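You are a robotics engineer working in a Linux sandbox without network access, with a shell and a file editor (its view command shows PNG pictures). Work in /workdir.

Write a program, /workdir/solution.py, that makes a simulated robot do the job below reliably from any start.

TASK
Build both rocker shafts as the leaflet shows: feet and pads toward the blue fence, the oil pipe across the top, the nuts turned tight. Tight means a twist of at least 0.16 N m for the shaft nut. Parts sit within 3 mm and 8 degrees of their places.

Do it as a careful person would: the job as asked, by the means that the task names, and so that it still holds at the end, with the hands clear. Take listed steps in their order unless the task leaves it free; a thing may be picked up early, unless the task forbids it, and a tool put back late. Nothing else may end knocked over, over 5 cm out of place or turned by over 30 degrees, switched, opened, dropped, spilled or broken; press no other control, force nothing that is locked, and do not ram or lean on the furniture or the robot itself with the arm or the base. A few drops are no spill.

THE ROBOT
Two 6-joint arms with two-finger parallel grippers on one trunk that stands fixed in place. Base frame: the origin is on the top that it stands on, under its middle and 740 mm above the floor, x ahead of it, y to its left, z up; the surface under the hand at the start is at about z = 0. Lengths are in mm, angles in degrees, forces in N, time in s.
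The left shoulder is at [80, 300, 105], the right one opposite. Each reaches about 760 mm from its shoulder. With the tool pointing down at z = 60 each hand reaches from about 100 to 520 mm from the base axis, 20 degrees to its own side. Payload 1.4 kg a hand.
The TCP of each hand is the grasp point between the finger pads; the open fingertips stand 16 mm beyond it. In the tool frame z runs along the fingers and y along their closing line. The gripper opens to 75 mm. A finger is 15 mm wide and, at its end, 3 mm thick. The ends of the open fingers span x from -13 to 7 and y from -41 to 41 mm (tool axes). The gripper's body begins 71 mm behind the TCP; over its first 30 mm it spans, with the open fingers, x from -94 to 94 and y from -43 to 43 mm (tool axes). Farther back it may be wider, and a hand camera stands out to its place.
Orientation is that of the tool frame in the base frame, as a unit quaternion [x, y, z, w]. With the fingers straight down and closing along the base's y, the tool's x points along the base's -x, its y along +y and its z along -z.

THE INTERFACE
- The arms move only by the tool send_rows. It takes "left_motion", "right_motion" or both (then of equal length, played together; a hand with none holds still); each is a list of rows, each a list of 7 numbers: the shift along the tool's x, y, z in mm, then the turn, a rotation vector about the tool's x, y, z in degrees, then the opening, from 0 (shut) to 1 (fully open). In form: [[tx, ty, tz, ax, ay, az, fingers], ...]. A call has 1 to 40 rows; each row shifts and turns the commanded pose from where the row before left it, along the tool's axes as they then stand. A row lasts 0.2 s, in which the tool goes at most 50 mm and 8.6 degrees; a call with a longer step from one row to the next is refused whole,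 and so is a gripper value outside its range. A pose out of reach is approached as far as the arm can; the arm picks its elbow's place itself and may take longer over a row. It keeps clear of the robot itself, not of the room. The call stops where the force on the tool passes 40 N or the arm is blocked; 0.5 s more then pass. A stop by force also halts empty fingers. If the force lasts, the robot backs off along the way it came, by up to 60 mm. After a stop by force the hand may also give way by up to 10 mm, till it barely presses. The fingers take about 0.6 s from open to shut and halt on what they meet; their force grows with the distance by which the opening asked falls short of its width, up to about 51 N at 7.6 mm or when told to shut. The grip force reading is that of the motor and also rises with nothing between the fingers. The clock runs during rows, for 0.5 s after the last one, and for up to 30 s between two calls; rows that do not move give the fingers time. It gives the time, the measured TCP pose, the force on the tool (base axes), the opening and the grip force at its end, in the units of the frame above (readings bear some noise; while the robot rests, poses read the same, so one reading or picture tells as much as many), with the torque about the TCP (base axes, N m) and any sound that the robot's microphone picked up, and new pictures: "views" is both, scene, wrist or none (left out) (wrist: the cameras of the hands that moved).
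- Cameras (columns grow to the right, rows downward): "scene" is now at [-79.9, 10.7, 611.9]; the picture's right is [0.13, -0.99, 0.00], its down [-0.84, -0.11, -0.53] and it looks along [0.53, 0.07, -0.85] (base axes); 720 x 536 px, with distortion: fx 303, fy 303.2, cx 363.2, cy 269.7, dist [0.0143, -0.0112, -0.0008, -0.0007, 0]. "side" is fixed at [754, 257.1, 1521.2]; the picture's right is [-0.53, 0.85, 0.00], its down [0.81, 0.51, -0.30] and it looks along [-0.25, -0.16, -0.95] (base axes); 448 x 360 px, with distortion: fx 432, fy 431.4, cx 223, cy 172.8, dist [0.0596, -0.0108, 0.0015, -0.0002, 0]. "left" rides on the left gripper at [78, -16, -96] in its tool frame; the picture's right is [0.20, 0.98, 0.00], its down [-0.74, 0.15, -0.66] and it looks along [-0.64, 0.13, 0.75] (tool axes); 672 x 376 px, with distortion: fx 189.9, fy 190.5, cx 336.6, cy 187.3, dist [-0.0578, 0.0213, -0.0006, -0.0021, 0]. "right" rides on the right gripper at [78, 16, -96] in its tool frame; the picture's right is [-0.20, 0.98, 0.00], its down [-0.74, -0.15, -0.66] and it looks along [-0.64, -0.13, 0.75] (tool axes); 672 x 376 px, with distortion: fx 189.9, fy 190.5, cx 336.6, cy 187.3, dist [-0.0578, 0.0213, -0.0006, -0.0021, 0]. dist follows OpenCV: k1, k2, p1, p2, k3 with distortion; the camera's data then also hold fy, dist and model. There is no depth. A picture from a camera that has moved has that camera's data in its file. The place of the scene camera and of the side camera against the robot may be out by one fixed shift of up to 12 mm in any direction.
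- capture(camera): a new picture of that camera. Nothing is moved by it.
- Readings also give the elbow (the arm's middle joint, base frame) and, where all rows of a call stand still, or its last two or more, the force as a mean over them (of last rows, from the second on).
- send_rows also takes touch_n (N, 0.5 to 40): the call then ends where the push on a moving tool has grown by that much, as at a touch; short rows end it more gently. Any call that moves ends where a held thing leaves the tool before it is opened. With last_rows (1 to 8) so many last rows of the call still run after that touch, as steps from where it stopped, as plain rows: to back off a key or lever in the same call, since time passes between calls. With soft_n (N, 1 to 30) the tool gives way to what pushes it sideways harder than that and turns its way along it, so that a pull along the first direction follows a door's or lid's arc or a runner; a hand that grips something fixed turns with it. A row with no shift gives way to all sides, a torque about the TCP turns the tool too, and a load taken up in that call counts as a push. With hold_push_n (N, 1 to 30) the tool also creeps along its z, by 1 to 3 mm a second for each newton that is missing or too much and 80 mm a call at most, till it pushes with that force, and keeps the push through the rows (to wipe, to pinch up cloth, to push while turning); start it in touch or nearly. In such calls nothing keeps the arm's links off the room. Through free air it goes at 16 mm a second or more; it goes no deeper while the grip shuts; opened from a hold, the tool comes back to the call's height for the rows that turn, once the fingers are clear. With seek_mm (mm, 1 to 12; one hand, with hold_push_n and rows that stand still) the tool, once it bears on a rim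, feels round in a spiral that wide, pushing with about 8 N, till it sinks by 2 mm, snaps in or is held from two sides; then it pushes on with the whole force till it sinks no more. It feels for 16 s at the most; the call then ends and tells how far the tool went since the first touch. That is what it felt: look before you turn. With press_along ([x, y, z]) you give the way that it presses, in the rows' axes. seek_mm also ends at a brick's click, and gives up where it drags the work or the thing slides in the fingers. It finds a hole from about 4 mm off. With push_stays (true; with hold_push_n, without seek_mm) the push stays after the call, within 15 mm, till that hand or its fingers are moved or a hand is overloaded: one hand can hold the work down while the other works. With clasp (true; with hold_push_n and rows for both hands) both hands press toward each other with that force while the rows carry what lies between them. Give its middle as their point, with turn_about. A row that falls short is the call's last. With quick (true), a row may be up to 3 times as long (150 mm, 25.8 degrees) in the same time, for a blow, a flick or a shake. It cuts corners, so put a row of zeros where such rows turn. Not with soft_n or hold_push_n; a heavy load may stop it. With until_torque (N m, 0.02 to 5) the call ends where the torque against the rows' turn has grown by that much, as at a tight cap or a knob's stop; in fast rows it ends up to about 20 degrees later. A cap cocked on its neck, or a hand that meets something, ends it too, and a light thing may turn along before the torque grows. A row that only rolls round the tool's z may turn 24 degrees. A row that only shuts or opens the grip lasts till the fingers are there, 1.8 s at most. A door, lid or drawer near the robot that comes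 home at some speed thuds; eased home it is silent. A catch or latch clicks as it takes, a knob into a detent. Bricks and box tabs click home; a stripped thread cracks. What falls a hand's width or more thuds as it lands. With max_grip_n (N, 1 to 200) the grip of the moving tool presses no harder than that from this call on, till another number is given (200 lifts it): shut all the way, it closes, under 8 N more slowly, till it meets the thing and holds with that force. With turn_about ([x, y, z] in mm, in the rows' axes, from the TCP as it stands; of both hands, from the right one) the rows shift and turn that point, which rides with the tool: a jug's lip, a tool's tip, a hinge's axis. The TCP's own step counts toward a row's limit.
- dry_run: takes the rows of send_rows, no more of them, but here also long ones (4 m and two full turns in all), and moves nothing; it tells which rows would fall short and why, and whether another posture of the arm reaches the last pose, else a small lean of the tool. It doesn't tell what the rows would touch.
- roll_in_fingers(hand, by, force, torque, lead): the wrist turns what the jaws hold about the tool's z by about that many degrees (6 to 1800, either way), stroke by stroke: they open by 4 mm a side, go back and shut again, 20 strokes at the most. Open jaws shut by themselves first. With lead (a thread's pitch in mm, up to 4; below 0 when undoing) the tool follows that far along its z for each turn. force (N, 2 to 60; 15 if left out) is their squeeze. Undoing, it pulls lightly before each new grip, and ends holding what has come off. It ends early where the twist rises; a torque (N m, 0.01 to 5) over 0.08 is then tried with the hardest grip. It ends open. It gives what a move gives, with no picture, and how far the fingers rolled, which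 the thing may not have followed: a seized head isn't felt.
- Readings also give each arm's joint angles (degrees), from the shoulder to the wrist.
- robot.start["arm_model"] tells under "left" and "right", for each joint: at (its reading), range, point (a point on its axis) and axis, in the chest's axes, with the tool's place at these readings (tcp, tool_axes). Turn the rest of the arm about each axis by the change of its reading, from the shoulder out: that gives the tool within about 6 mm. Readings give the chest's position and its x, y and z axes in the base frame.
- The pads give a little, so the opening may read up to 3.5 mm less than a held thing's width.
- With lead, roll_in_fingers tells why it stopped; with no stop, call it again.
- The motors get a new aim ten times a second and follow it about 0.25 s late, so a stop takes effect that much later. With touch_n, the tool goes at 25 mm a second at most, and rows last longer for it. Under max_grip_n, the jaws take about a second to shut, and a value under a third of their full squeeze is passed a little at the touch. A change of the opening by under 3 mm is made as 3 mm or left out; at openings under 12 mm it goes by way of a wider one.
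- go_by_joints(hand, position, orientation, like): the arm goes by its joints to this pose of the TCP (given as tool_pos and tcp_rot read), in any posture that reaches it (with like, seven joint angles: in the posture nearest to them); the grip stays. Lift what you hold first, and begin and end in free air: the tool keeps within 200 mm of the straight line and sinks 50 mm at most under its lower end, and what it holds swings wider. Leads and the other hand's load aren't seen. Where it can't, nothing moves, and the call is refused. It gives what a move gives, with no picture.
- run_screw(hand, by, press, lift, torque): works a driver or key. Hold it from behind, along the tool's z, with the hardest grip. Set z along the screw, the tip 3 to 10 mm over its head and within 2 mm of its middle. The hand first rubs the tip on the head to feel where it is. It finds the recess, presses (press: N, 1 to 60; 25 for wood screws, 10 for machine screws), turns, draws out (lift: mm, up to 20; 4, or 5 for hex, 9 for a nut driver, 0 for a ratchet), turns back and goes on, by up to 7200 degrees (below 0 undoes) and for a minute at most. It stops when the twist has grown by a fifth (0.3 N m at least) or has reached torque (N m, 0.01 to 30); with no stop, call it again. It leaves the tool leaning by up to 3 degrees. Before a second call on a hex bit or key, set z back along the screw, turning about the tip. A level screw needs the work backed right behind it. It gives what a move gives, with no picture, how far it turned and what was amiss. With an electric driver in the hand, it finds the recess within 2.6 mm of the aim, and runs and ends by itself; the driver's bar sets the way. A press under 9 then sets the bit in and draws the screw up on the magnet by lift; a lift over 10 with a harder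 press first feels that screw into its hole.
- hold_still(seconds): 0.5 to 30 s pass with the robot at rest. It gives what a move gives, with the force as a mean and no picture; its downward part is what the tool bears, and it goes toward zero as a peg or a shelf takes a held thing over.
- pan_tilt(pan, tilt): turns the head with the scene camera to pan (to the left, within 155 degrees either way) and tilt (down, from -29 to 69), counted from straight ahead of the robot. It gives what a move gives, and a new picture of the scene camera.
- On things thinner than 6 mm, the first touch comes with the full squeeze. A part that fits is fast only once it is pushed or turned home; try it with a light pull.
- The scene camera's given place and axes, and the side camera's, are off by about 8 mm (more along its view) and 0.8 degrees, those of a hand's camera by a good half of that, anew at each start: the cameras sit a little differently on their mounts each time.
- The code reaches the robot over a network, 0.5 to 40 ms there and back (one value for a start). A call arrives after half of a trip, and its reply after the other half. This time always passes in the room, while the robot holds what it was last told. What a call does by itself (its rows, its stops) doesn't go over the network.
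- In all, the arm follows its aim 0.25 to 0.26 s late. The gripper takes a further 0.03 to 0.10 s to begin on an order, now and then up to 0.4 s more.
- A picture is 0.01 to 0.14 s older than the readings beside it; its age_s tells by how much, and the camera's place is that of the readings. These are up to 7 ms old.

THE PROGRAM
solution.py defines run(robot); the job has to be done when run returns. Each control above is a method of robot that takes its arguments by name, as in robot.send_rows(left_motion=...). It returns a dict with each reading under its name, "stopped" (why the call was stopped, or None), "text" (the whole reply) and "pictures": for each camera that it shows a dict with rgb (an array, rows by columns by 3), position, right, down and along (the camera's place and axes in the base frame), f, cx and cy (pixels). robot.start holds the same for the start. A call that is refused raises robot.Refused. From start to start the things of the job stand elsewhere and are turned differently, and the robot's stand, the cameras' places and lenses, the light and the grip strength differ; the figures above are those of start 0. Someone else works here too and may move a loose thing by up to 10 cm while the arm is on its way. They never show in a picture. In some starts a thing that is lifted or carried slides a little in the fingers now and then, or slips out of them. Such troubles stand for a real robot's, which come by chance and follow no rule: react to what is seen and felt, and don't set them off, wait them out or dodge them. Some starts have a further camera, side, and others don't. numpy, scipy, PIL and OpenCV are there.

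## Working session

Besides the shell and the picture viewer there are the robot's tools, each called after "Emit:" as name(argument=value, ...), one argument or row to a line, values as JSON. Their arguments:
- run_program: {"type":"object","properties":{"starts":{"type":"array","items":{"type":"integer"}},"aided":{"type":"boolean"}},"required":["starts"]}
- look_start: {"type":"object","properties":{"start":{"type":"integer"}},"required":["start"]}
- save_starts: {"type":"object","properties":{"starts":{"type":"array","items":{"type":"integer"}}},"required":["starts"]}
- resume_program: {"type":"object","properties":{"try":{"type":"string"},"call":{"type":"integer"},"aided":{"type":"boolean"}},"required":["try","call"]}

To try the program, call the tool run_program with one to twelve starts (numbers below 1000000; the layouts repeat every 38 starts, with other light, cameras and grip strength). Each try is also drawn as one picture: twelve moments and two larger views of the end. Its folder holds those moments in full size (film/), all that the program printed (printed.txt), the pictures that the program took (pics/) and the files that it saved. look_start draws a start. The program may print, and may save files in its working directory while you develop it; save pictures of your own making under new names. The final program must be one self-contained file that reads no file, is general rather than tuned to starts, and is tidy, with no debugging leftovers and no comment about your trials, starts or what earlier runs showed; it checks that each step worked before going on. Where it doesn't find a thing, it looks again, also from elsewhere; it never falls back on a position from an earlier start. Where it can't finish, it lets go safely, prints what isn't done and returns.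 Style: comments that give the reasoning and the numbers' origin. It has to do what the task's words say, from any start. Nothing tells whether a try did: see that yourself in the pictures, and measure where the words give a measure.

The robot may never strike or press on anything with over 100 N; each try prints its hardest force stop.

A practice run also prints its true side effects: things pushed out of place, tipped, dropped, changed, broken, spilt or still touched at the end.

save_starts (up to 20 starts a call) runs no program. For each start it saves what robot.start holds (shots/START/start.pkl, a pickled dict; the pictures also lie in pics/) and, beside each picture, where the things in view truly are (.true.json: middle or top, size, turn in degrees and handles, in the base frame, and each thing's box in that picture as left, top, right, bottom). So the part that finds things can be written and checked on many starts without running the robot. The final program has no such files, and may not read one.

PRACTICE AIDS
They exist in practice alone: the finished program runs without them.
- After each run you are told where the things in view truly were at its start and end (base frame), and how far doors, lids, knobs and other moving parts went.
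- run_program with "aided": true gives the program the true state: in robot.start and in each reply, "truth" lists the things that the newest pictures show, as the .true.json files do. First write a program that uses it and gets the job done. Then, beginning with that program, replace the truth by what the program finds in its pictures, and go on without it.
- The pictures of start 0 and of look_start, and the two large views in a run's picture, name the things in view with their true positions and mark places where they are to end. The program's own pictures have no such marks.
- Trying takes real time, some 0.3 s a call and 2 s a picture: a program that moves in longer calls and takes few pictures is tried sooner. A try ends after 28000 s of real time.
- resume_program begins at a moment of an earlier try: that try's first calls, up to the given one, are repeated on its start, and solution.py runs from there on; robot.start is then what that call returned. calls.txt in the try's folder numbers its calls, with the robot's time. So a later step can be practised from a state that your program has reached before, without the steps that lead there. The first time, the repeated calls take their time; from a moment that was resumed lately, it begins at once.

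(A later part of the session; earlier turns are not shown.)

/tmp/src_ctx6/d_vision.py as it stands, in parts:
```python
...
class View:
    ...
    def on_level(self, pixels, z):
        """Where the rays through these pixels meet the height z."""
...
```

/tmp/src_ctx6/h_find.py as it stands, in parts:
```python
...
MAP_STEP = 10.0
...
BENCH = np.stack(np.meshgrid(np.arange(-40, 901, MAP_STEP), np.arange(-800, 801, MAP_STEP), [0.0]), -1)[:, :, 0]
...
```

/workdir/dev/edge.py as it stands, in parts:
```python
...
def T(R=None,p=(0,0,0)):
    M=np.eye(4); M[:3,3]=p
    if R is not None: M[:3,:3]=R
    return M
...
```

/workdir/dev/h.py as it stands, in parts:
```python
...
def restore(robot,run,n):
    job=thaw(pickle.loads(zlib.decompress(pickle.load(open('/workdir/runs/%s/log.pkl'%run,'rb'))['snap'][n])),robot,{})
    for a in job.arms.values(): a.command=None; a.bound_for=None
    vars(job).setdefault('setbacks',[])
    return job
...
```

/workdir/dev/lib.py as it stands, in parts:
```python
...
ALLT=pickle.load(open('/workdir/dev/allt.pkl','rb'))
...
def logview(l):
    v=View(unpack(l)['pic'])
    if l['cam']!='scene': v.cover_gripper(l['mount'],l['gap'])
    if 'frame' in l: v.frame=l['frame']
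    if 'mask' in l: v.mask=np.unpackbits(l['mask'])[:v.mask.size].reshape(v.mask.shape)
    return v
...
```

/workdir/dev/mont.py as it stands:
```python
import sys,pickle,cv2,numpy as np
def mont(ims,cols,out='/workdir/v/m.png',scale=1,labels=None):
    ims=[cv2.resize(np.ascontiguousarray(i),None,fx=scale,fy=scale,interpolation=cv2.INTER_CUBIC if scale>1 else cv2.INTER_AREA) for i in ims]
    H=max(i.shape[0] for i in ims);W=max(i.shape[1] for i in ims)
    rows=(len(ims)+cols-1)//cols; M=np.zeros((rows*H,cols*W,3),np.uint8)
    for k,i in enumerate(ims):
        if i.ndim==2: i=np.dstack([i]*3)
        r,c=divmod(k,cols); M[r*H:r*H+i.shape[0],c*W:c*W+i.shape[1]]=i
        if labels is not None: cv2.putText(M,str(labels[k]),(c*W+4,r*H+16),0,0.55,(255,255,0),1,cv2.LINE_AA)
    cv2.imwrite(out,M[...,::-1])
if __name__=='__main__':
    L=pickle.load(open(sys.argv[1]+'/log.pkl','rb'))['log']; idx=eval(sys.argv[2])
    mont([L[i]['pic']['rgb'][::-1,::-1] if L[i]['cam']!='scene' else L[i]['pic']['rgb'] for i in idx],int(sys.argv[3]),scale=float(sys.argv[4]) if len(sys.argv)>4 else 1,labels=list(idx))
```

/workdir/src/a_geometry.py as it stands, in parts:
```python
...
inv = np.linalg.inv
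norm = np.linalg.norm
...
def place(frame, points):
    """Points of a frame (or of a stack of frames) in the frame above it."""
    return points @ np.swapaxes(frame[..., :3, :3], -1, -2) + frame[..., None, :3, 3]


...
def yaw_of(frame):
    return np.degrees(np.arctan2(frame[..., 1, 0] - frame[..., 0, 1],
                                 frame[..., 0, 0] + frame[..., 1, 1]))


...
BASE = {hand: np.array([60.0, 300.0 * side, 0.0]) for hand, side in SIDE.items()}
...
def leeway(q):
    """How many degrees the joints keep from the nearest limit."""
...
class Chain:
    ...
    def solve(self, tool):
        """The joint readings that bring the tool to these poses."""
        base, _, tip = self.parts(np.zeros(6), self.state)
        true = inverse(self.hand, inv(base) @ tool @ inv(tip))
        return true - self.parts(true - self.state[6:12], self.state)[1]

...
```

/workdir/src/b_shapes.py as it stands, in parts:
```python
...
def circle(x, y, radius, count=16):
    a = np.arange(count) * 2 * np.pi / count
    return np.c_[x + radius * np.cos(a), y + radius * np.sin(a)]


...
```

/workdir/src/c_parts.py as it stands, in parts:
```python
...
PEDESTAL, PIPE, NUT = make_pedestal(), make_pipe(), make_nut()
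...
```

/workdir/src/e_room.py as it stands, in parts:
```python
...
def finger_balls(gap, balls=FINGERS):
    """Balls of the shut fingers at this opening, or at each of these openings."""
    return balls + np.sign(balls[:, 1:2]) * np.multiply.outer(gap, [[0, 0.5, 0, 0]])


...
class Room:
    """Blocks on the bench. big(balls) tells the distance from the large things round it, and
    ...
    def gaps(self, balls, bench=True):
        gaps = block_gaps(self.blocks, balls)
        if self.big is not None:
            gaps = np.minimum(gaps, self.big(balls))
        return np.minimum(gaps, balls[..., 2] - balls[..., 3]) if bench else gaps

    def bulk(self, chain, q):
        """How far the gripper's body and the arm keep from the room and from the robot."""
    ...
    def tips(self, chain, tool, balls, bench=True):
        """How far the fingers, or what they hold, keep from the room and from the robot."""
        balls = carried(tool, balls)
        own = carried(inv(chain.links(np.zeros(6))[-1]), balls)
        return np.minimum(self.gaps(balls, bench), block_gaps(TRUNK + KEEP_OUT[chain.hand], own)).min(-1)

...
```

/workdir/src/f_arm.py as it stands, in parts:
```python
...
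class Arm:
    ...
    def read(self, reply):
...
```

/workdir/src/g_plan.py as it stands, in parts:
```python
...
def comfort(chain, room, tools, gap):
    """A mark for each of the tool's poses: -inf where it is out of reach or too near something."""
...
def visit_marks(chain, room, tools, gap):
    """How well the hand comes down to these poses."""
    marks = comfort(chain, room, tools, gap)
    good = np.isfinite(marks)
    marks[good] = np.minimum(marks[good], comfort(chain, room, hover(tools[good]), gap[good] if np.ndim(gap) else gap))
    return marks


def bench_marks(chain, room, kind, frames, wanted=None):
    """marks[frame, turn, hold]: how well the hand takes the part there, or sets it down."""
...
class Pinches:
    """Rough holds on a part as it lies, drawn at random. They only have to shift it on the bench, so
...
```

```bash
cd /workdir; cat dev/ctx.sh; cat dev/lib.py; for s in 76 77 80 81 84 93 94 99; do echo "== $s"; grep -E "TROUBLE|STOP|CRASH" runs/026_start$s/notes.txt | cut -c1-150 | awk '{k=$0; sub(/^ *[0-9]+ p[0-9]+ +/,"",k); c[k]++; if(c[k]<=2) print}'; done
```

```text
#!/bin/bash
# ctx.sh run first last : notes between two call numbers
awk -v a=$2 -v b=$3 '$1>=a && $1<=b' /workdir/runs/$1/notes.txt | grep -v "${4:-  found}" | cut -c1-${5:-190}
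import glob,pickle,json,sys,time
for _f in sorted(glob.glob('/workdir/src/[a-y]_*.py')): exec(compile(open(_f).read(),_f,'exec'))
sys.path.insert(0,'/workdir/dev')
from mont import mont
from edge import draw
np.set_printoptions(suppress=True,linewidth=170,precision=2)
def start(s): return pickle.load(open(f'/workdir/shots/{s}/start.pkl','rb'))
ALLT=pickle.load(open('/workdir/dev/allt.pkl','rb'))
class FakeRobot:
    Refused=Exception
    def __init__(s,start): s.start=start
def put(arm,pic,lag=None):
    """set an offline arm to the posture at which the picture was taken"""
    v=View(pic); m=inverse(arm.hand,v.frame@inv(nominal_mount(arm.hand))); arm.chain.moved(norm((m-arm.motors)*JOINT_TRAVEL)); arm.motors=m
    arm.play=BACKLASH*np.clip((lag-m)/0.5,-1,1) if lag is not None else 0*m; arm.q=m-arm.play
    v.cover_gripper(arm.mount,arm.gap); v.frame=arm.tool@arm.mount; return v

def unpack(l):
    if 'jpg' in l['pic'] and 'rgb' not in l['pic']: l['pic']['rgb']=cv2.imdecode(l['pic']['jpg'],1)
    return l
def logview(l):
    v=View(unpack(l)['pic'])
    if l['cam']!='scene': v.cover_gripper(l['mount'],l['gap'])
    if 'frame' in l: v.frame=l['frame']
    if 'mask' in l: v.mask=np.unpackbits(l['mask'])[:v.mask.size].reshape(v.mask.shape)
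    return v
def note(*a,**k): pass
== 76
 109 p30  TROUBLE the pedestal isn't where it was
 732 p149 STOP stopped in row 4 (left hand): the torque grew by the amount asked; the commanded pose is now the measured one
 926 p178 STOP stopped in row 4 (right hand): the torque grew by the amount asked; the commanded pose is now the measured one
== 77
 187 p50  TROUBLE the inlet rocker isn't where it was
 333 p82  TROUBLE the fingers met something beside the sleeve
 361 p91  TROUBLE the right arm can't reach there
 810 p196 TROUBLE no nut can be reached
 951 p214 STOP stopped in row 4 (left hand): the torque grew by the amount asked; the commanded pose is now the measured one
 955 p215 TROUBLE the nut isn't on its stud
 980 p223 TROUBLE the nut isn't on its stud
1015 p232 STOP stopped in row 11 (left hand): the torque grew by the amount asked; the commanded pose is now the measured one
1026 p233 TROUBLE no nut can be reached
== 80
  84 p26  STOP stopped in row 6 (right hand): the held thing left the tool; the commanded pose is now the measured one
  85 p26  TROUBLE the right arm was stopped: stopped in row 6 (right hand): the held thing left the tool; the commanded pose is now the measured one
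 324 p78  TROUBLE the fingers missed the inlet rocker
 639 p158 TROUBLE no pipe is in sight
 851 p191 STOP stopped in row 5 (left hand): the torque grew by the amount asked; the commanded pose is now the measured one
 979 p203 STOP stopped in row 4 (left hand): the torque grew by the amount asked; the commanded pose is now the measured one
 993 p204 STOP stopped in row 4 (left hand): the torque grew by the amount asked; the commanded pose is now the measured one
== 81
 186 p48  STOP stopped in row 9 (left hand): the held thing left the tool; the commanded pose is now the measured one
 187 p48  TROUBLE the left arm was stopped: stopped in row 9 (left hand): the held thing left the tool; the commanded pose is now the measured one
 219 p58  STOP stopped in row 6 (left hand): the held thing left the tool; the commanded pose is now the measured one
 220 p58  TROUBLE the left arm was stopped: stopped in row 6 (left hand): the held thing left the tool; the commanded pose is now the measured one
 466 p107 STOP stopped in row 4 (left hand): the held thing left the tool; the commanded pose is now the measured one
 467 p107 TROUBLE the left arm was stopped: stopped in row 4 (left hand): the held thing left the tool; the commanded pose is now the measured one
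 861 p199 TROUBLE the left arm fell short
 886 p207 TROUBLE the nut isn't on its stud
1022 p227 STOP stopped in row 18 (left hand): the torque grew by the amount asked; the commanded pose is now the measured one
1071 p230 STOP stopped in row 13 (left hand): the torque grew by the amount asked; the commanded pose is now the measured one
1092 p233 TROUBLE the fingers met something beside the nut
1216 p255 STOP stopped in row 3 (left hand): the torque grew by the amount asked; the commanded pose is now the measured one
1281 p258 STOP stopped in row 4 (left hand): the torque grew by the amount asked; the commanded pose is now the measured one
== 84
 226 p68  TROUBLE no inlet rocker can be reached
 426 p115 TROUBLE the sleeve doesn't go on
 606 p156 STOP stopped in row 7 (left hand): the held thing left the tool; the commanded pose is now the measured one
 607 p156 TROUBLE the left arm was stopped: stopped in row 7 (left hand): the held thing left the tool; the commanded pose is now the measured one
 710 p188 TROUBLE the exhaust rocker isn't on its seat
 814 p220 TROUBLE the exhaust rocker isn't on its seat
1504 p447 TROUBLE no exhaust rocker is in sight
== 93
  39 p15  STOP stopped in row 37 (right hand): the force on the tool passed its limit at 40 N (the readings are from after the stop); the commanded po
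== 94
 266 p65  TROUBLE the sleeve isn't where it was
 704 p159 STOP stopped in row 4 (left hand): the torque grew by the amount asked; the commanded pose is now the measured one
 741 p161 STOP stopped in row 4 (left hand): the torque grew by the amount asked; the commanded pose is now the measured one
 847 p167 STOP stopped in row 11 (left hand): the torque grew by the amount asked; the commanded pose is now the measured one
1024 p185 STOP stopped in row 13 (right hand): the torque grew by the amount asked; the commanded pose is now the measured one
== 99
  57 p20  STOP stopped in row 7 (right hand): the held thing left the tool; the commanded pose is now the measured one
  58 p20  TROUBLE the right arm was stopped: stopped in row 7 (right hand): the held thing left the tool; the commanded pose is now the measured one
 214 p54  STOP stopped in row 10 (right hand): the held thing left the tool; the commanded pose is now the measured one
 215 p54  TROUBLE the right arm was stopped: stopped in row 10 (right hand): the held thing left the tool; the commanded pose is now the measured one
 362 p87  STOP stopped in row 6 (right hand): the held thing left the tool; the commanded pose is now the measured one
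 363 p87  TROUBLE the right arm was stopped: stopped in row 6 (right hand): the held thing left the tool; the commanded pose is now the measured one
 892 p212 STOP stopped in row 4 (right hand): the torque grew by the amount asked; the commanded pose is now the measured one
 958 p216 STOP stopped in row 4 (right hand): the torque grew by the amount asked; the commanded pose is now the measured one
 982 p217 STOP stopped in row 14 (right hand): the torque grew by the amount asked; the commanded pose is now the measured one
1119 p230 STOP stopped in row 18 (right hand): the torque grew by the amount asked; the commanded pose is now the measured one
```

```bash
cd /workdir; ls; ls dev | tr '\n' ' '; cat dev/all.sh; cat dev/t18.py | head -60; du -sh runs; df -h . | tail -1
```

```text
dev
pics
runs
shots
solution.py
src
start0
v
all.sh allt.pkl arms.pkl ba.py base.py cal1.py cal2.py cal3.py cal4.py cal5.py cal6.py cal7.py cal8.py cal9.py calls.py cam.py ctx.sh det.pkl e1.py e10.py e11.py e12.py e13.py e14.py e15.py e16.py e17.py e2.py e3.py e4.py e5.py e6.py e7.py e8.py e9.py ed.py edge.py fing.pkl fing1.py fix1.py fix2.py fix3.py fixtures.pkl h.py keep.py keep2.py keep3.py keep4.py kin.py lag.py layouts.py lib.py mk.sh mk2.sh mon.sh mont.py notes.txt parts1.py sh.py short.py sim.py slips.py sv.py t1.py t10.py t11.py t12.py t13.py t14.py t15.py t16.py t17.py t18.py t19.py t2.py t3.py t4.py t5.py t6.py t7.py t8.py t9.py t_fix.py t_kin.py #!/bin/bash
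cd /workdir/dev; export OMP_NUM_THREADS=1
echo "$@" | tr ' ' '\n' | xargs -P 2 -I{} sh -c 'python t12.py {} > /tmp/sim{}.txt 2>&1'
exec(open("/workdir/dev/lib.py").read())
for f in ('h','sim'): exec(compile(open(f'/workdir/dev/{f}.py').read(),f+'.py','exec'))
FX=pickle.load(open('fixtures.pkl','rb')); CH={h:Chain(h) for h in SIDE}
def world(s):
    w=Work(FX[s]); parts=true_parts(s); b=Bench(FX[s]); v=View(start(s)['pictures']['scene']); v.cover_blocks(w.blocks()); b.map_things(v); return w,parts,b
if __name__=='__main__':
  for s in range(38):
    w,parts,b=world(s); out=[]
    for p in parts:
        later=[o for o in parts if o is not p and [k for k,_ in STEPS].index(o.kind)>=[k for k,_ in STEPS].index(p.kind) and o.kind is not p.kind or (o is not p and o.kind in (WASHER,PEDESTAL,INLET,EXHAUST) and p.kind not in (PIPE,NUT))]
        room=Room(w.blocks()+[x for o in later for x in o.kind.blocks(o.frame)],b.big)
        m=max(bench_marks(CH[h],room,p.kind,p.frame[None]).max() for h in SIDE)
        if m<14: f=inv(w.fixture)@p.frame; out.append('%s %.0f fx(%d,%d) yaw %d r=%d'%(p.kind.name[:3],m,*f[:2,3],yaw_of(f),min(norm(p.frame[:2,3]-x[:2]) for x in BASE.values())))
    if out: print(s,' | '.join(out))
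3.2G	runs
/dev/vda        252G  4.8G   77G   6% /
```

```bash
cd /workdir; dev/ctx.sh 026_start77 800 1040 "  found" 170 | grep -v -E "stroke|fixture|lookout" | head -70; cat dev/sim.py; cat dev/t12.py
```

```text
 800 p191 survey [('nut', 2, 1, 2)]
 802 p192 survey [('nut', 2, 1, 2)]
 804 p193 survey [('nut', 2, 1, 2)]
 806 p194 survey [('nut', 2, 1, 2)]
 808 p195 survey [('nut', 2, 1, 2)]
 810 p196 plan nut [None]
 810 p196 TROUBLE no nut can be reached
 827 p201 survey [('nut', 2, 1, 2)]
 830 p202 survey []
 830 p202 survey []
 830 p202 plan nut [26, None]
 830 p202   chosen 26.00 left [255.  103.5] pitch 20 heading -0.00 to [366.4 115.3] -29.69 drop 0.00
 833 p203   see nut [ 0.   0.   0.1 -0.  -0.   0.   0.3  0.1  1.5] 0.59 colour 0.00
 836 p204   see nut [-0.   0.1 -0.1 -0.  -0.   0.  -0.1 -0.3  0.2] 0.57 colour False
 836 p204   grasp off [-0.9  0.  -1.1  0.2  0.  -0.4]
 837 p204   gap 18.10
 839 p205   load [ 0.2 -0.2  0.6  0.  -0.8  0. ] 0.63 6.56 slid [-0.  0.  0. -0. -0. -0.] 0.63 6.55
 841 p206   load [-0.1  0.  -0.3 -0.   0.4 -0.1] 0.58 5.46 slid [-0.1 -0.   0.   0.  10.5  0.4] 0.62 6.30
 843 p207   load [-0.1  0.  -0.1 -0.   0.6 -0.1] 0.65 7.58 slid [ 0.4  0.  -0.3 -0.   0.4 -0. ] 0.64 7.14
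 845 p207   entry [  0.4   0.  170.6  -0.2  -0.8   0.3] [ 3.8 -3.   5.8]
 850 p208   seated nut 164.00 [-0.1 -0.1  5.9  1.7] 0.64 53 colour 0.00
 850 p208   swing left 29.33 25 [115.   5.]
 853 p209   seated nut 164.00 [ 0.  -0.2  4.9  0.7] 0.67 53 colour 0.00
 860 p210   seated nut 168.33 [-0.2 -0.5  0.7  4.4] 0.71 53 colour 0.00
 881 p211   seated nut 166.87 [-0.3 -0.6 -0.  -0.1] 0.72 53 colour 0.00
 904 p212   seated nut 164.70 [-0.4 -0.4 -0.6  0.1] 0.69 53 colour 0.00
 926 p213   seated nut 161.94 [-0.5 -0.5 -0.2 -0.4] 0.68 53 colour 0.00
 947 p214   seated nut 159.65 [-0.2 -0.4 -0.1 -0.7] 0.67 36 colour 0.00
 951 p214 STOP stopped in row 4 (left hand): the torque grew by the amount asked; the commanded pose is now the measured one
 955 p215   seated nut 159.43 [ -0.1  -0.1   0.  -17.2] 0.47 35 colour 0.00
 955 p215 TROUBLE the nut isn't on its stud
 976 p221   seated nut 164.00 [ -0.1  -0.3  -3.7 -22.1] 0.53 52 colour 0.00
 977 p222   seated nut 164.00 [ -0.2  -0.2  -3.9 -22.1] 0.51 52 colour 0.00
 977 p222   swing left 26.93 30 [105.  -5.]
 980 p223   seated nut 164.00 [  0.1  -0.3  -2.4 -16.8] 0.50 53 colour 0.00
 980 p223 TROUBLE the nut isn't on its stud
1001 p229   seated nut 164.00 [ -0.5  -0.6  -4.  -21.1] 0.63 53 colour 0.00
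1002 p230   seated nut 164.00 [ -0.5  -0.7  -4.1 -20.9] 0.63 53 colour 0.00
1002 p230   swing left 24.93 20 [75. 15.]
1005 p231   seated nut 164.00 [  0.3  -0.4  -3.6 -20.8] 0.57 52 colour 0.00
1012 p232   seated nut 160.08 [-0.2 -0.2 -0.7 -5. ] 0.70 41 colour 0.00
1015 p232 STOP stopped in row 11 (left hand): the torque grew by the amount asked; the commanded pose is now the measured one
1019 p233   seated nut 159.16 [ 0.1 -0.4 -0.7  9.3] 0.62 37 colour 0.00
1022 p233   tight 2 43.41 [-0.1 -0.1  0.3] 18.10
1023 p233   tight 3.50 42.07 [0.1 0.  0.5] 18.10
1026 p233 SNAP 1026 16 clock [2222.9]
1026 p233 survey []
1026 p233 plan nut [None]
1026 p233 TROUBLE no nut can be reached
# kinematic stand-in for the robot: no physics, no pictures
class Sim:
    class Refused(Exception): pass
    def __init__(s,st):
        s.start=st; s.job=None; s.t=0; s.strokes=0; s.rows=0; s.pics=0; s.gap={h:75. for h in SIDE}
        s.m={h:inverse(h,pose(Rotation.from_quat(st[h+'_tcp_rot']).as_matrix(),st[h+'_tool_pos'])) for h in SIDE}; s.c={h:forward(h,s.m[h]) for h in SIDE}
    def reply(s,stopped=None):
        o=dict(stopped=stopped,clock=s.t,text='',pictures={})
        for h in SIDE:
            T=forward(h,s.m[h]); o.update({h+'_tool_pos':T[:3,3],h+'_tcp_rot':Rotation.from_matrix(T[:3,:3]).as_quat(),h+'_finger_gap':s.gap[h],h+'_wrist_force':[0,0,0],h+'_wrist_torque':[0,0,0.6 if s.strokes>=19 else 0.1]})
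        return o
    def go_by_joints(s,hand,position,orientation,like): s.c[hand]=pose(Rotation.from_quat(orientation).as_matrix(),position); s.t+=0.7; return s.reply()
    def send_rows(s,until_torque=None,**k):
        for h in SIDE:
            a=s.job.arms[h]
            for r in k.get(h+'_motion',()):
                assert norm(r[:3])<=50 and norm(r[3:6])<=8.6 and 0<=r[6]<=1,r
                s.c[h]=s.c[h]@nudge(r[:6]); c=inverse(h,s.c[h]); s.m[h]=np.clip(s.m[h],c-a.lag(c,np.ones(6)),c-a.lag(c,-np.ones(6))); s.gap[h]=r[6]*75 if r[6] else getattr(a,'expect',a.width)-1; s.t+=0.2; s.rows+=1
        s.t+=0.5
        if until_torque:
            s.strokes=s.strokes%19+1
            if s.strokes==19: return s.reply('torque')
        return s.reply()
    def capture(s,camera): s.pics+=1; return dict(pictures={camera:s.start['pictures'][camera]})
    def pan_tilt(s,pan,tilt):
        o=s.reply(); o['pictures']['scene']=s.start['pictures']['scene']; return o
NAME={'shaft pedestal':PEDESTAL,'thrust washer':WASHER,'inlet rocker':INLET,'exhaust rocker':EXHAUST,'spacer sleeve':SLEEVE,'oil pipe':PIPE,'shaft nut':NUT}
OFF={PEDESTAL:(0,6.2),INLET:(-8,1),EXHAUST:(-4,1)}
def true_parts(s):
    out=[]
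    for t in ALLT[s%38]:
        k=NAME[t['name']]; o=OFF.get(k,(0,0)); out.append(Part(k,flat(*t['centre'][:2],t['foot_top_z'][0],t['yaw']+30*(k is NUT))@flat(-o[0],-o[1]),1.3))
    return out
def blind(s):
    global find_fixture
    F=pickle.load(open('/workdir/dev/fixtures.pkl','rb'))[s]
    find_fixture=lambda v:(0.8,F,np.eye(4))
    Fit.search=lambda s,*a,**k:s
    def refine(s,*a,**k):
        s.support,s.count=0.8,100
        return s
    Fit.refine=refine
    V=View(start(0)['pictures']['left'])
    def look(s): s.robot.r.pics+=1; V.frame=s.tool@s.mount; return V
    Arm.look=look
    globals()['colour_doubt']=lambda *a:0
    def see_nut(s,work,frame,spread): return shifted(frame,(0,0,5)) if spread>4 else shifted(frame,(0,0,158-frame[2,3])) if s.robot.r.strokes>=19 else frame
    Hand.see_nut=see_nut
    def take_in(b,view,c):
        if not hasattr(b,'done'):
            b.done=1; b.parts=true_parts(s); n=[p for p in b.parts if p.kind is NUT][0]
            for d in np.random.default_rng(0).uniform(-120,120,(200,2)):
                p=Part(NUT,shifted(n.frame,(*d,0)),1.3); x=np.array([[*p.frame[:2,3],0,40]])
                if JOB[0].room().gaps(x,False)[0]>0 and p.frame[0,3]>120: b.parts.append(p); break
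    Bench.take_in=take_in
    def head_views(j):
        if not hasattr(j,'v0'): j.v0=j.head_view(0,0)
        _hv(j); return [j.v0]
    _hv=Job.head_views; Job.head_views=head_views
    _init=Job.__init__
    def init(j,r): _init(j,r); r.r.job=j; JOB[:]=[j]
    Job.__init__=init
    _pick=Hand.pick_up
    def pick(a,kind,hold,width=None): a.expect=a.width=width or 17; _pick(a,kind,hold,width); del a.expect
    Hand.pick_up=pick
    _sv=Job.survey
    def survey(j,kind=None):
        for p in j.bench.parts: p.trust=1.3
        _sv(j,kind)
    Job.survey=survey
exec(open("/workdir/dev/lib.py").read())
for f in ('h','sim'): exec(compile(open(f'/workdir/dev/{f}.py').read(),f+'.py','exec'))
S=int(sys.argv[1]); r=Sim(start(S)); blind(S); t=time.time(); snap=lambda j:note('SNAP',len(j.work.fitted))
def save(**k): open(f'/tmp/notes{S}.txt','w').write('\n'.join(NOTES))
if len(sys.argv)>2: exec(sys.argv[2])
run(r); print(S,'robot s',round(r.t),'calls',len(CALLS),'rows',r.rows,'pics',r.pics,'cpu',round(time.time()-t),'staged',sum('  shift' in n for n in NOTES))
```

View /workdir/runs/026_start77/film.png

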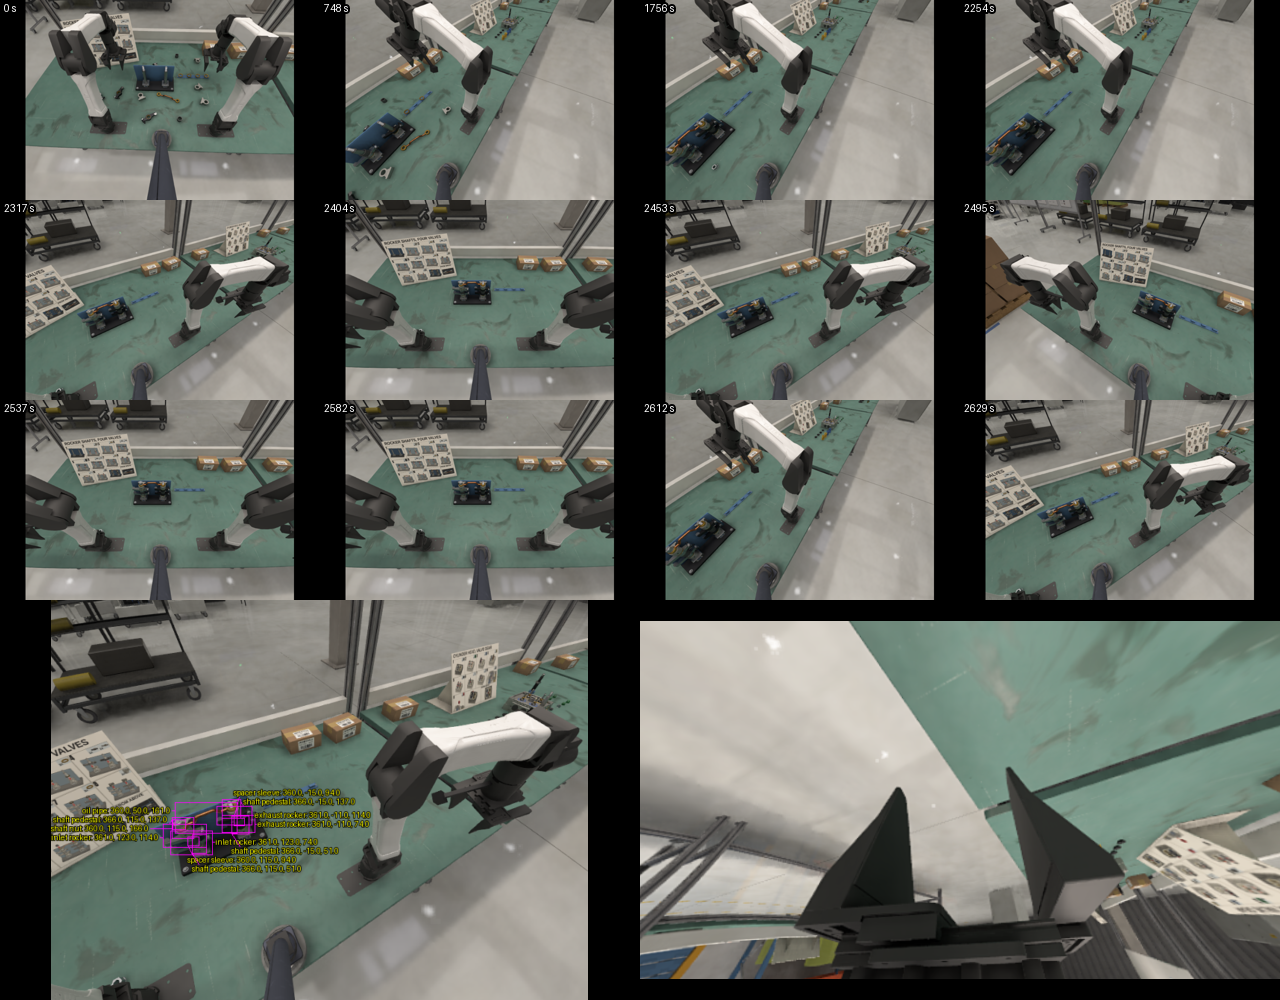

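```bash
cd /workdir/dev; export OMP_NUM_THREADS=1; cat > t20.py <<'E'
exec(open("/workdir/dev/lib.py").read())
exec(compile(open('/workdir/dev/h.py').read(),'h.py','exec'))
job=restore(None,'026_start77',1026)
print([(p.kind.name,p.frame[:3,3],yaw_of(p.frame),p.trust) for p in job.bench.parts])
p=[p for p in job.bench.parts if p.kind is NUT][0]
print('in fixture',(inv(job.work.fixture)@p.frame)[:3,3])
for h,arm in job.arms.items():
    room=job.room(p)
    m=bench_marks(arm.chain,room,NUT,p.frame[None]); print(h,m.max())
    P=Pinches(p); T=p.frame@P.tools
    q=arm.chain.solve(T); lw=leeway(q); ok=lw>2
    print(len(T),'reach',ok.sum())
    if ok.any():
        b=room.bulk(arm.chain,q[ok]); t=room.tips(arm.chain,T[ok],finger_balls(P.gaps[ok]),bench=False)
        print('bulk',np.sort(b)[-5:],'tips',np.sort(t)[-5:], 'both',((b>5)&(t>1.5)).sum())
        r2=Room(room.blocks); b=r2.bulk(arm.chain,q[ok]); print('bulk without big',np.sort(b)[-5:])
        print(visit_marks(arm.chain,room,T,P.gaps).max(), comfort(arm.chain,room,T,P.gaps).max())
b=job.bench
im=np.zeros(b.bare.shape+(3,),np.uint8); im[b.bare]=(0,120,0); im[b.taken&~b.bare]=(120,120,120); im[b.to_large<0]=(255,200,0); im[b.to_tall<0]=(255,0,0)
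im=cv2.resize(im,None,fx=5,fy=5,interpolation=0)
def px(p): return tuple(((np.array(p[:2])-BENCH[0,0,:2])/MAP_STEP*5+2).astype(int))
cv2.circle(im,px(p.frame[:3,3]),5,(255,255,255),-1)
cv2.polylines(im,[np.array([px(x) for x in place(job.work.fixture,np.array([(-135,-44,0),(125,-44,0),(125,75,0),(-135,75,0)]))],np.int32)],True,(0,0,255),2)
cv2.imwrite('/workdir/v/m.png',np.ascontiguousarray(im.transpose(1,0,2)[::-1,::-1,::-1]))
E
python t20.py
```

```text
[('nut', array([134.2, 342.6,   0. ]), np.float64(32.35980082581692), np.float64(1.15646762726184))]
in fixture [-293.6 -231.     0. ]
left -inf
5000 reach 0
right -inf
5000 reach 166
bulk [-12.2 -12.  -11.7  -9.5  -7. ] tips [20.4 20.8 22.  23.  27.4] both 0
bulk without big [-12.2 -12.  -11.7  -9.5  -7. ]
-inf -inf
```

View /workdir/v/m.png

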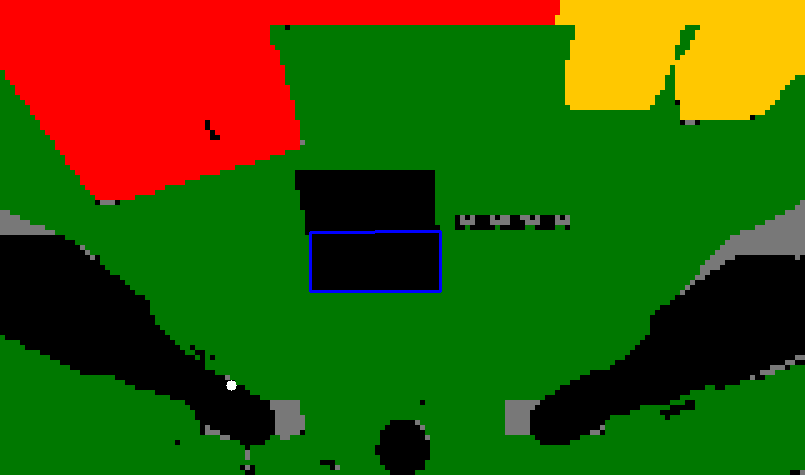

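```bash
cd /workdir/dev; export OMP_NUM_THREADS=1; grep -n "nut(13[0-9],34" ../runs/026_start77/notes.txt | cut -c1-200 | head; cat ../runs/026_start93/notes.txt | cut -c1-260; cat sh.py
```

```text
24:  36 p14    found ped(274,142)1.26 exh(291,289)1.11 nut(133,344)1.01 was(294,23)0.82 nut(239,387)0.49
36:  44 p17    found inl(269,418)1.23 nut(133,345)0.88
302: 408 p103   found sle(120,178)1.27 ped(275,143)1.22 exh(291,288)0.93 nut(135,344)0.58
335: 464 p113   found inl(419,339)1.33 exh(291,289)1.18 nut(133,342)0.77
369: 510 p123   found nut(134,341)0.86
573: 790 p186   found nut(134,341)1.07
577: 792 p187   found nut(134,341)0.90
581: 794 p188   found nut(134,340)0.89
585: 796 p189   found nut(133,342)1.11
593: 800 p191   found nut(135,341)0.84
  13 p4   find 0.70 [370.9 139.9]
  13 p4     found was(220,-133)1.22 was(176,-176)1.22 was(264,-90)1.19 was(308,-47)1.16 inl(233,358)1.11 pip(603,157)1.11 ped(290,-227)1.09 ped(167,223)1.04 sle(119,65)0.98 ped(380,-147)0.97 sle(368,-58)0.86 nut(371,429)0.83 exh(534,568)0.81 exh(694,355)0.75 n
  13 p4     found was(173,-171)1.23 was(216,-128)1.23 was(260,-85)1.19 was(304,-42)1.18 ped(287,-221)1.09 ped(164,228)1.03 pip(599,161)1.00 ped(376,-142)0.99 sle(116,70)0.98 sle(365,-52)0.88 inl(231,364)0.85 inl(562,295)0.83 exh(533,574)0.82 nut(369,434)0.79 e
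  13 p4     found was(222,-139)1.22 was(179,-182)1.20 was(266,-96)1.20 was(310,-53)1.16 pip(605,151)1.15 ped(293,-233)1.12 ped(169,217)1.07 sle(121,59)1.00 ped(383,-153)0.96 sle(370,-64)0.86 nut(234,301)0.66 exh(694,348)0.59
  13 p4     found was(252,-83)1.21 was(296,-40)1.19 ped(158,229)1.08 sle(109,71)1.05 sle(357,-51)0.90 inl(554,295)0.84 nut(362,433)0.78 exh(681,358)0.77 nut(224,313)0.74 nut(543,409)0.60 exh(525,574)0.39
  13 p4     found was(175,-187)1.23 was(219,-144)1.23 was(263,-101)1.19 was(306,-58)1.19 ped(290,-238)1.09 ped(379,-158)0.93 sle(367,-68)0.89 sle(442,42)0.55 exh(-22,-682)0.53
  13 p4   calibrate left 30
  16 p5     fixture [-7.4 11.  -0.6 -2.3  0.2  2.2] 0.66 331
  18 p6     fixture [ 5.6 -1.1 -2.1 -0.2  0.2  0.7] 0.67 292
  20 p7     fixture [ 0.1  1.7  0.2  0.1 -0.   0.1] 0.70 251
  20 p7     found inl(233,362)1.21 ped(166,226)1.06
  22 p8     fixture [ 0.2  0.3 -0.5  0.1 -0.1 -0.1] 0.67 342
  22 p8     found inl(566,290)0.90 was(640,208)0.80
  24 p9     fixture [ 1.1  0.3 -1.   0.1 -0.1  0.2] 0.68 253
  24 p9     found inl(233,362)1.16
  24 p9   calibrate right 15
  28 p10    fixture [-7.6 -2.9  6.3  3.  -0.   3.3] 0.57 430
  30 p11    fixture [-4.3  2.9 -2.6 -0.3 -0.3  0.7] 0.53 417
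  32 p12    fixture [-0.8  2.  -2.  -0.4 -0.2  0.5] 0.63 356
  34 p13    fixture [ 1.4  0.2 -0.2  0.2  0.7  0.4] 0.60 388
  34 p13    found sle(119,65)0.81
  36 p14    fixture [ 0.2 -1.9 -0.8  0.   0.  -0. ] 0.61 456
  36 p14    found ped(446,55)0.99 ped(168,224)0.82
  38 p15    fixture [-1.2  1.  -0.8 -0.1  0.2  0. ] 0.62 320
  38 p15    found inl(234,361)1.06
  38 p15  survey [('ped', 4, 2, 4), ('inl', 2, 1, 2), ('exh', 3, 0, 2), ('sle', 3, 1, 2), ('nut', 2, 0, 2)]
  38 p15  lookout right 0.89 1240.98
  39 p15  STOP stopped in row 37 (right hand): the force on the tool passed its limit at 40 N (the readings are from after the stop); the commanded pose is now the measured one
# show logged pictures: sh.py run "[idx]" cols scale [crop]
from lib import *
L=pickle.load(open(sys.argv[1]+'/log.pkl','rb'))['log']
if len(sys.argv)<3: print([(i,l['tag']) for i,l in enumerate(L)]); sys.exit()
idx=eval(sys.argv[2]); sc=float(sys.argv[4]); x0,x1,y0,y1=eval(sys.argv[5]) if len(sys.argv)>5 else (0,720,0,536); ims=[]
for i in idx:
    l=L[i]; im=unpack(l)['pic']['rgb']; px=l.get('px',np.zeros((0,2)))
    if 'mask' in l: im=np.where(logview(l).mask[...,None]>0,im//2+np.array([50,0,0],np.uint8),im)
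    if l['cam']!='scene': im=im[::-1,::-1]; px=np.array([671,375])-px
    ims.append(draw(im[y0:y1,x0:x1],px-[x0,y0],sc))
mont(ims,int(sys.argv[3]),labels=[f"{i} {L[i]['tag']}" for i in idx])
```

```bash
cd /workdir/dev; export OMP_NUM_THREADS=1; python sh.py ../runs/026_start77 "[14,186,189,123]" 2 1.1; cp /workdir/v/m.png /workdir/v/m1.png; python sh.py ../runs/026_start93 "[0,1,2,4]" 2 1
```

```text
(no output)
```

View /workdir/v/m1.png

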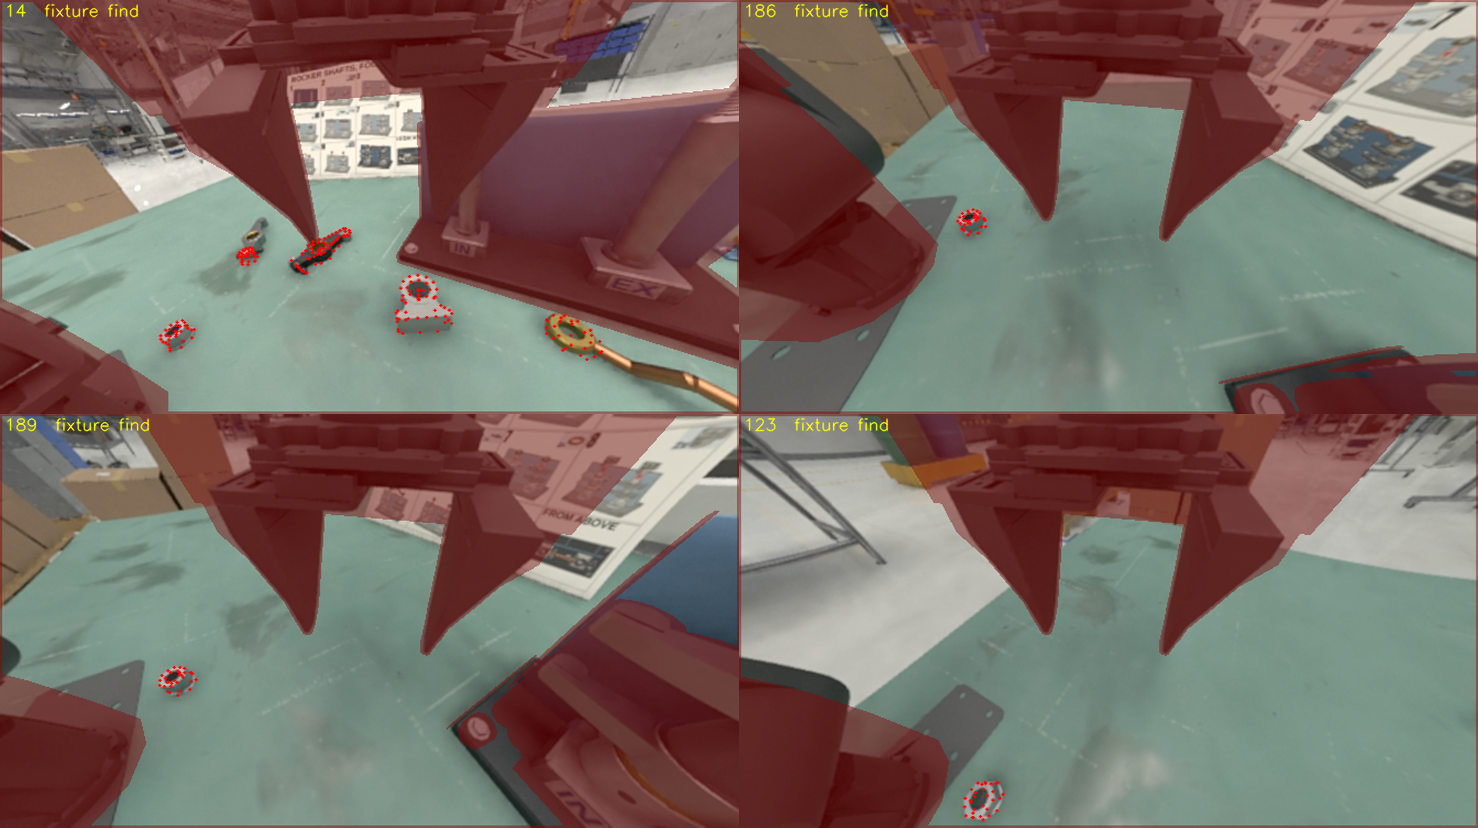

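View /workdir/v/m.png

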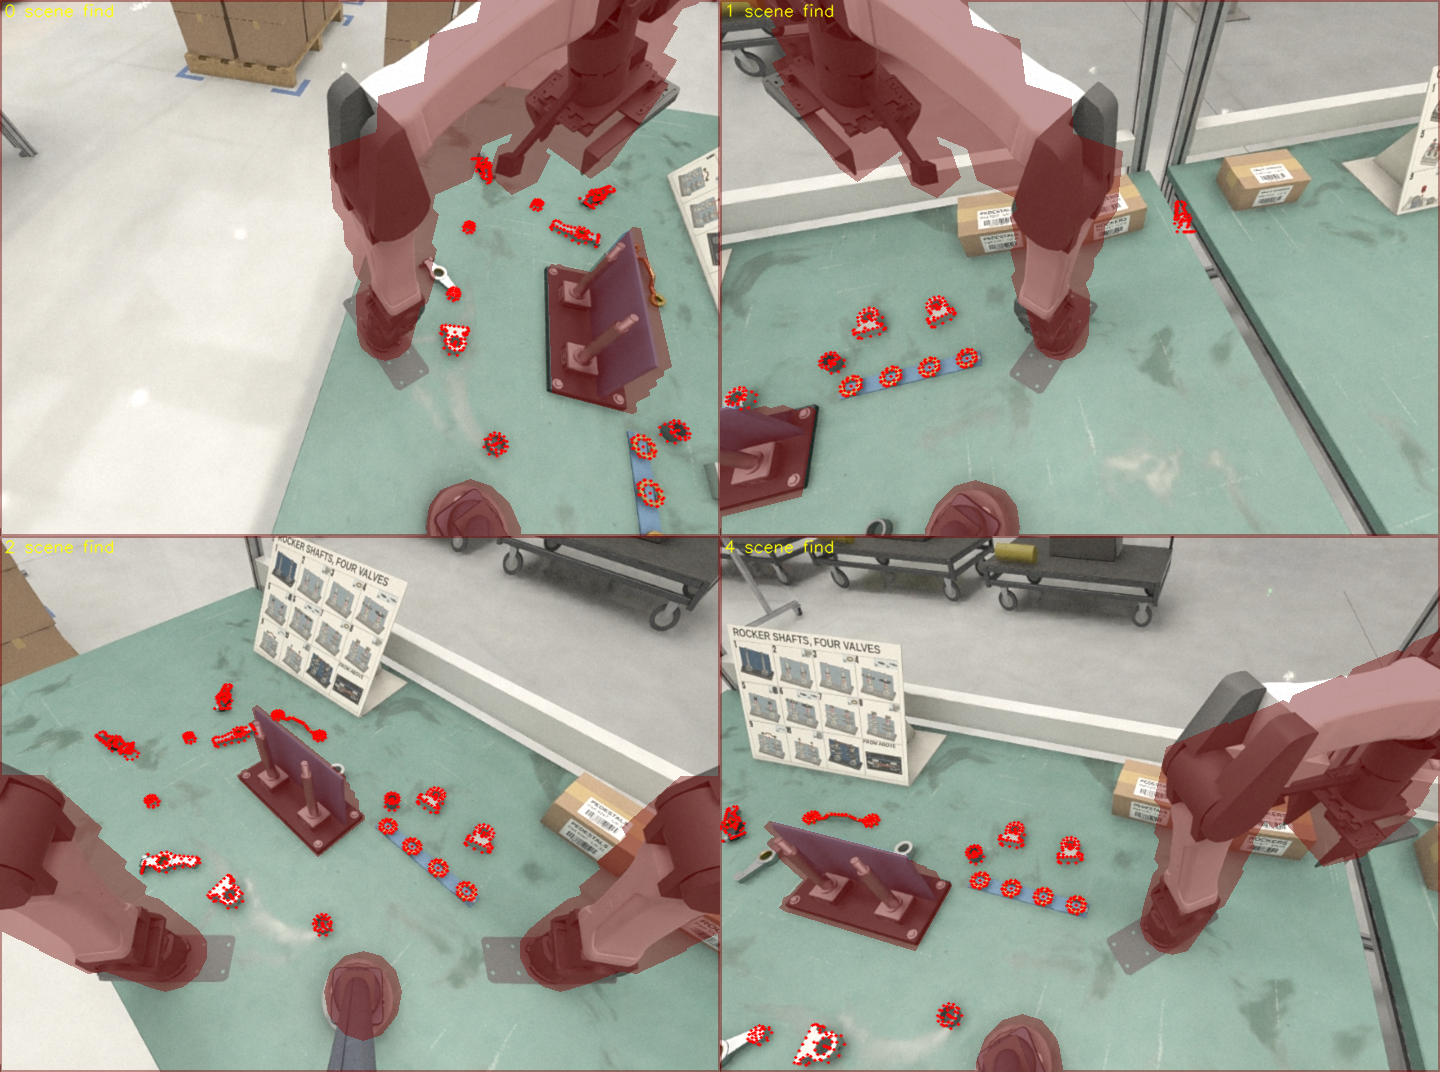

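```bash
cd /workdir/dev; export OMP_NUM_THREADS=1; cat ed.py; cat mk2.sh; cat e17.py; grep SNAP ../runs/026_start76/notes.txt | head -3; grep SNAP ../runs/026_start94/notes.txt | head -1; grep SNAP ../runs/026_start99/notes.txt | head -1; python - <<'E'
exec(open("/workdir/dev/lib.py").read())
L=pickle.load(open('../runs/026_start93/log.pkl','rb'))['log']
v=logview(L[1]); print(v.on_level([(425,172),(445,172),(470,165)],0))
print(ALLT[0][0])
FX=pickle.load(open('fixtures.pkl','rb'))
P=np.array([place(inv(FX[s]),np.array([t['centre']]))[0] for s in range(38) for t in ALLT[s]])
print(P.min(0),P.max(0),np.percentile(norm(P[:,:2],axis=1),[50,90,99,100]))
Q=np.array([t['centre'] for s in range(38) for t in ALLT[s]]); print(Q.min(0),Q.max(0)); print(np.sort(np.min([norm((Q-b)[:,:2],axis=1) for b in BASE.values()],0))[:12], np.sort(norm(Q[:,:2],axis=1))[:8])
E
```

```text
def sub(f,a,b):
    f='/workdir/'+f; s=open(f).read(); assert s.count(a)==1,(f,a,s.count(a)); open(f,'w').write(s.replace(a,b))
def cut(f,a,b,new):
    "replace from the start of a up to (not including) b"
    f='/workdir/'+f; s=open(f).read(); assert s.count(a)==1,(f,a,s.count(a)); i=s.index(a); j=s.index(b,i+1) if b else len(s); open(f,'w').write(s[:i]+new+s[j:])
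#!/bin/bash
cat /workdir/src/[a-y]_*.py "$@" > /workdir/solution.py
RESUME=('024_start22',122)
UPTO=4
def put_on(s,kind,seat,_p=Job.put_on):
    if len(s.work.fitted)==2:
        a=s.busy=s.arms['left']; s.bench.parts.remove(min([p for p in s.bench.parts if p.kind is WASHER],key=lambda p:norm(p.frame[:2,3]-(451.6,-131.2))))
        a.read(s.robot.start); a.opening=a.gap; return
    _p(s,kind,seat)
Job.put_on=put_on
  52 p20  SNAP 52 0 clock [144.2]
 104 p29  SNAP 104 1 clock [250.8]
 161 p43  SNAP 161 2 clock [391.0]
  54 p21  SNAP 54 0 clock [160.2]
  44 p18  SNAP 44 0 clock [113.9]
[[ 118.96 -798.93    0.  ]
 [  75.05 -824.37    0.  ]
 [  29.88 -882.32    0.  ]]
{'name': 'shaft pedestal', 'centre': [134.0, -130.0, 11.0], 'size': [46.0, 46.0, 22.0], 'yaw': -16.0, 'tilt': 0, 'foot_top_z': [0.0, 22.0]}
[-488.7  -302.02    8.  ] [517.88 308.73  14.  ] [265.14 399.6  486.36 523.88]
[  51. -613.    8.] [775. 672.  14.]
[104.2  104.2  104.4  105.36 120.42 120.81 120.92 121.84 123.69 125.6  131.1  132.03] [ 91.44 103.08 109.22 116.73 123.07 124.68 124.82 129.4 ]
```

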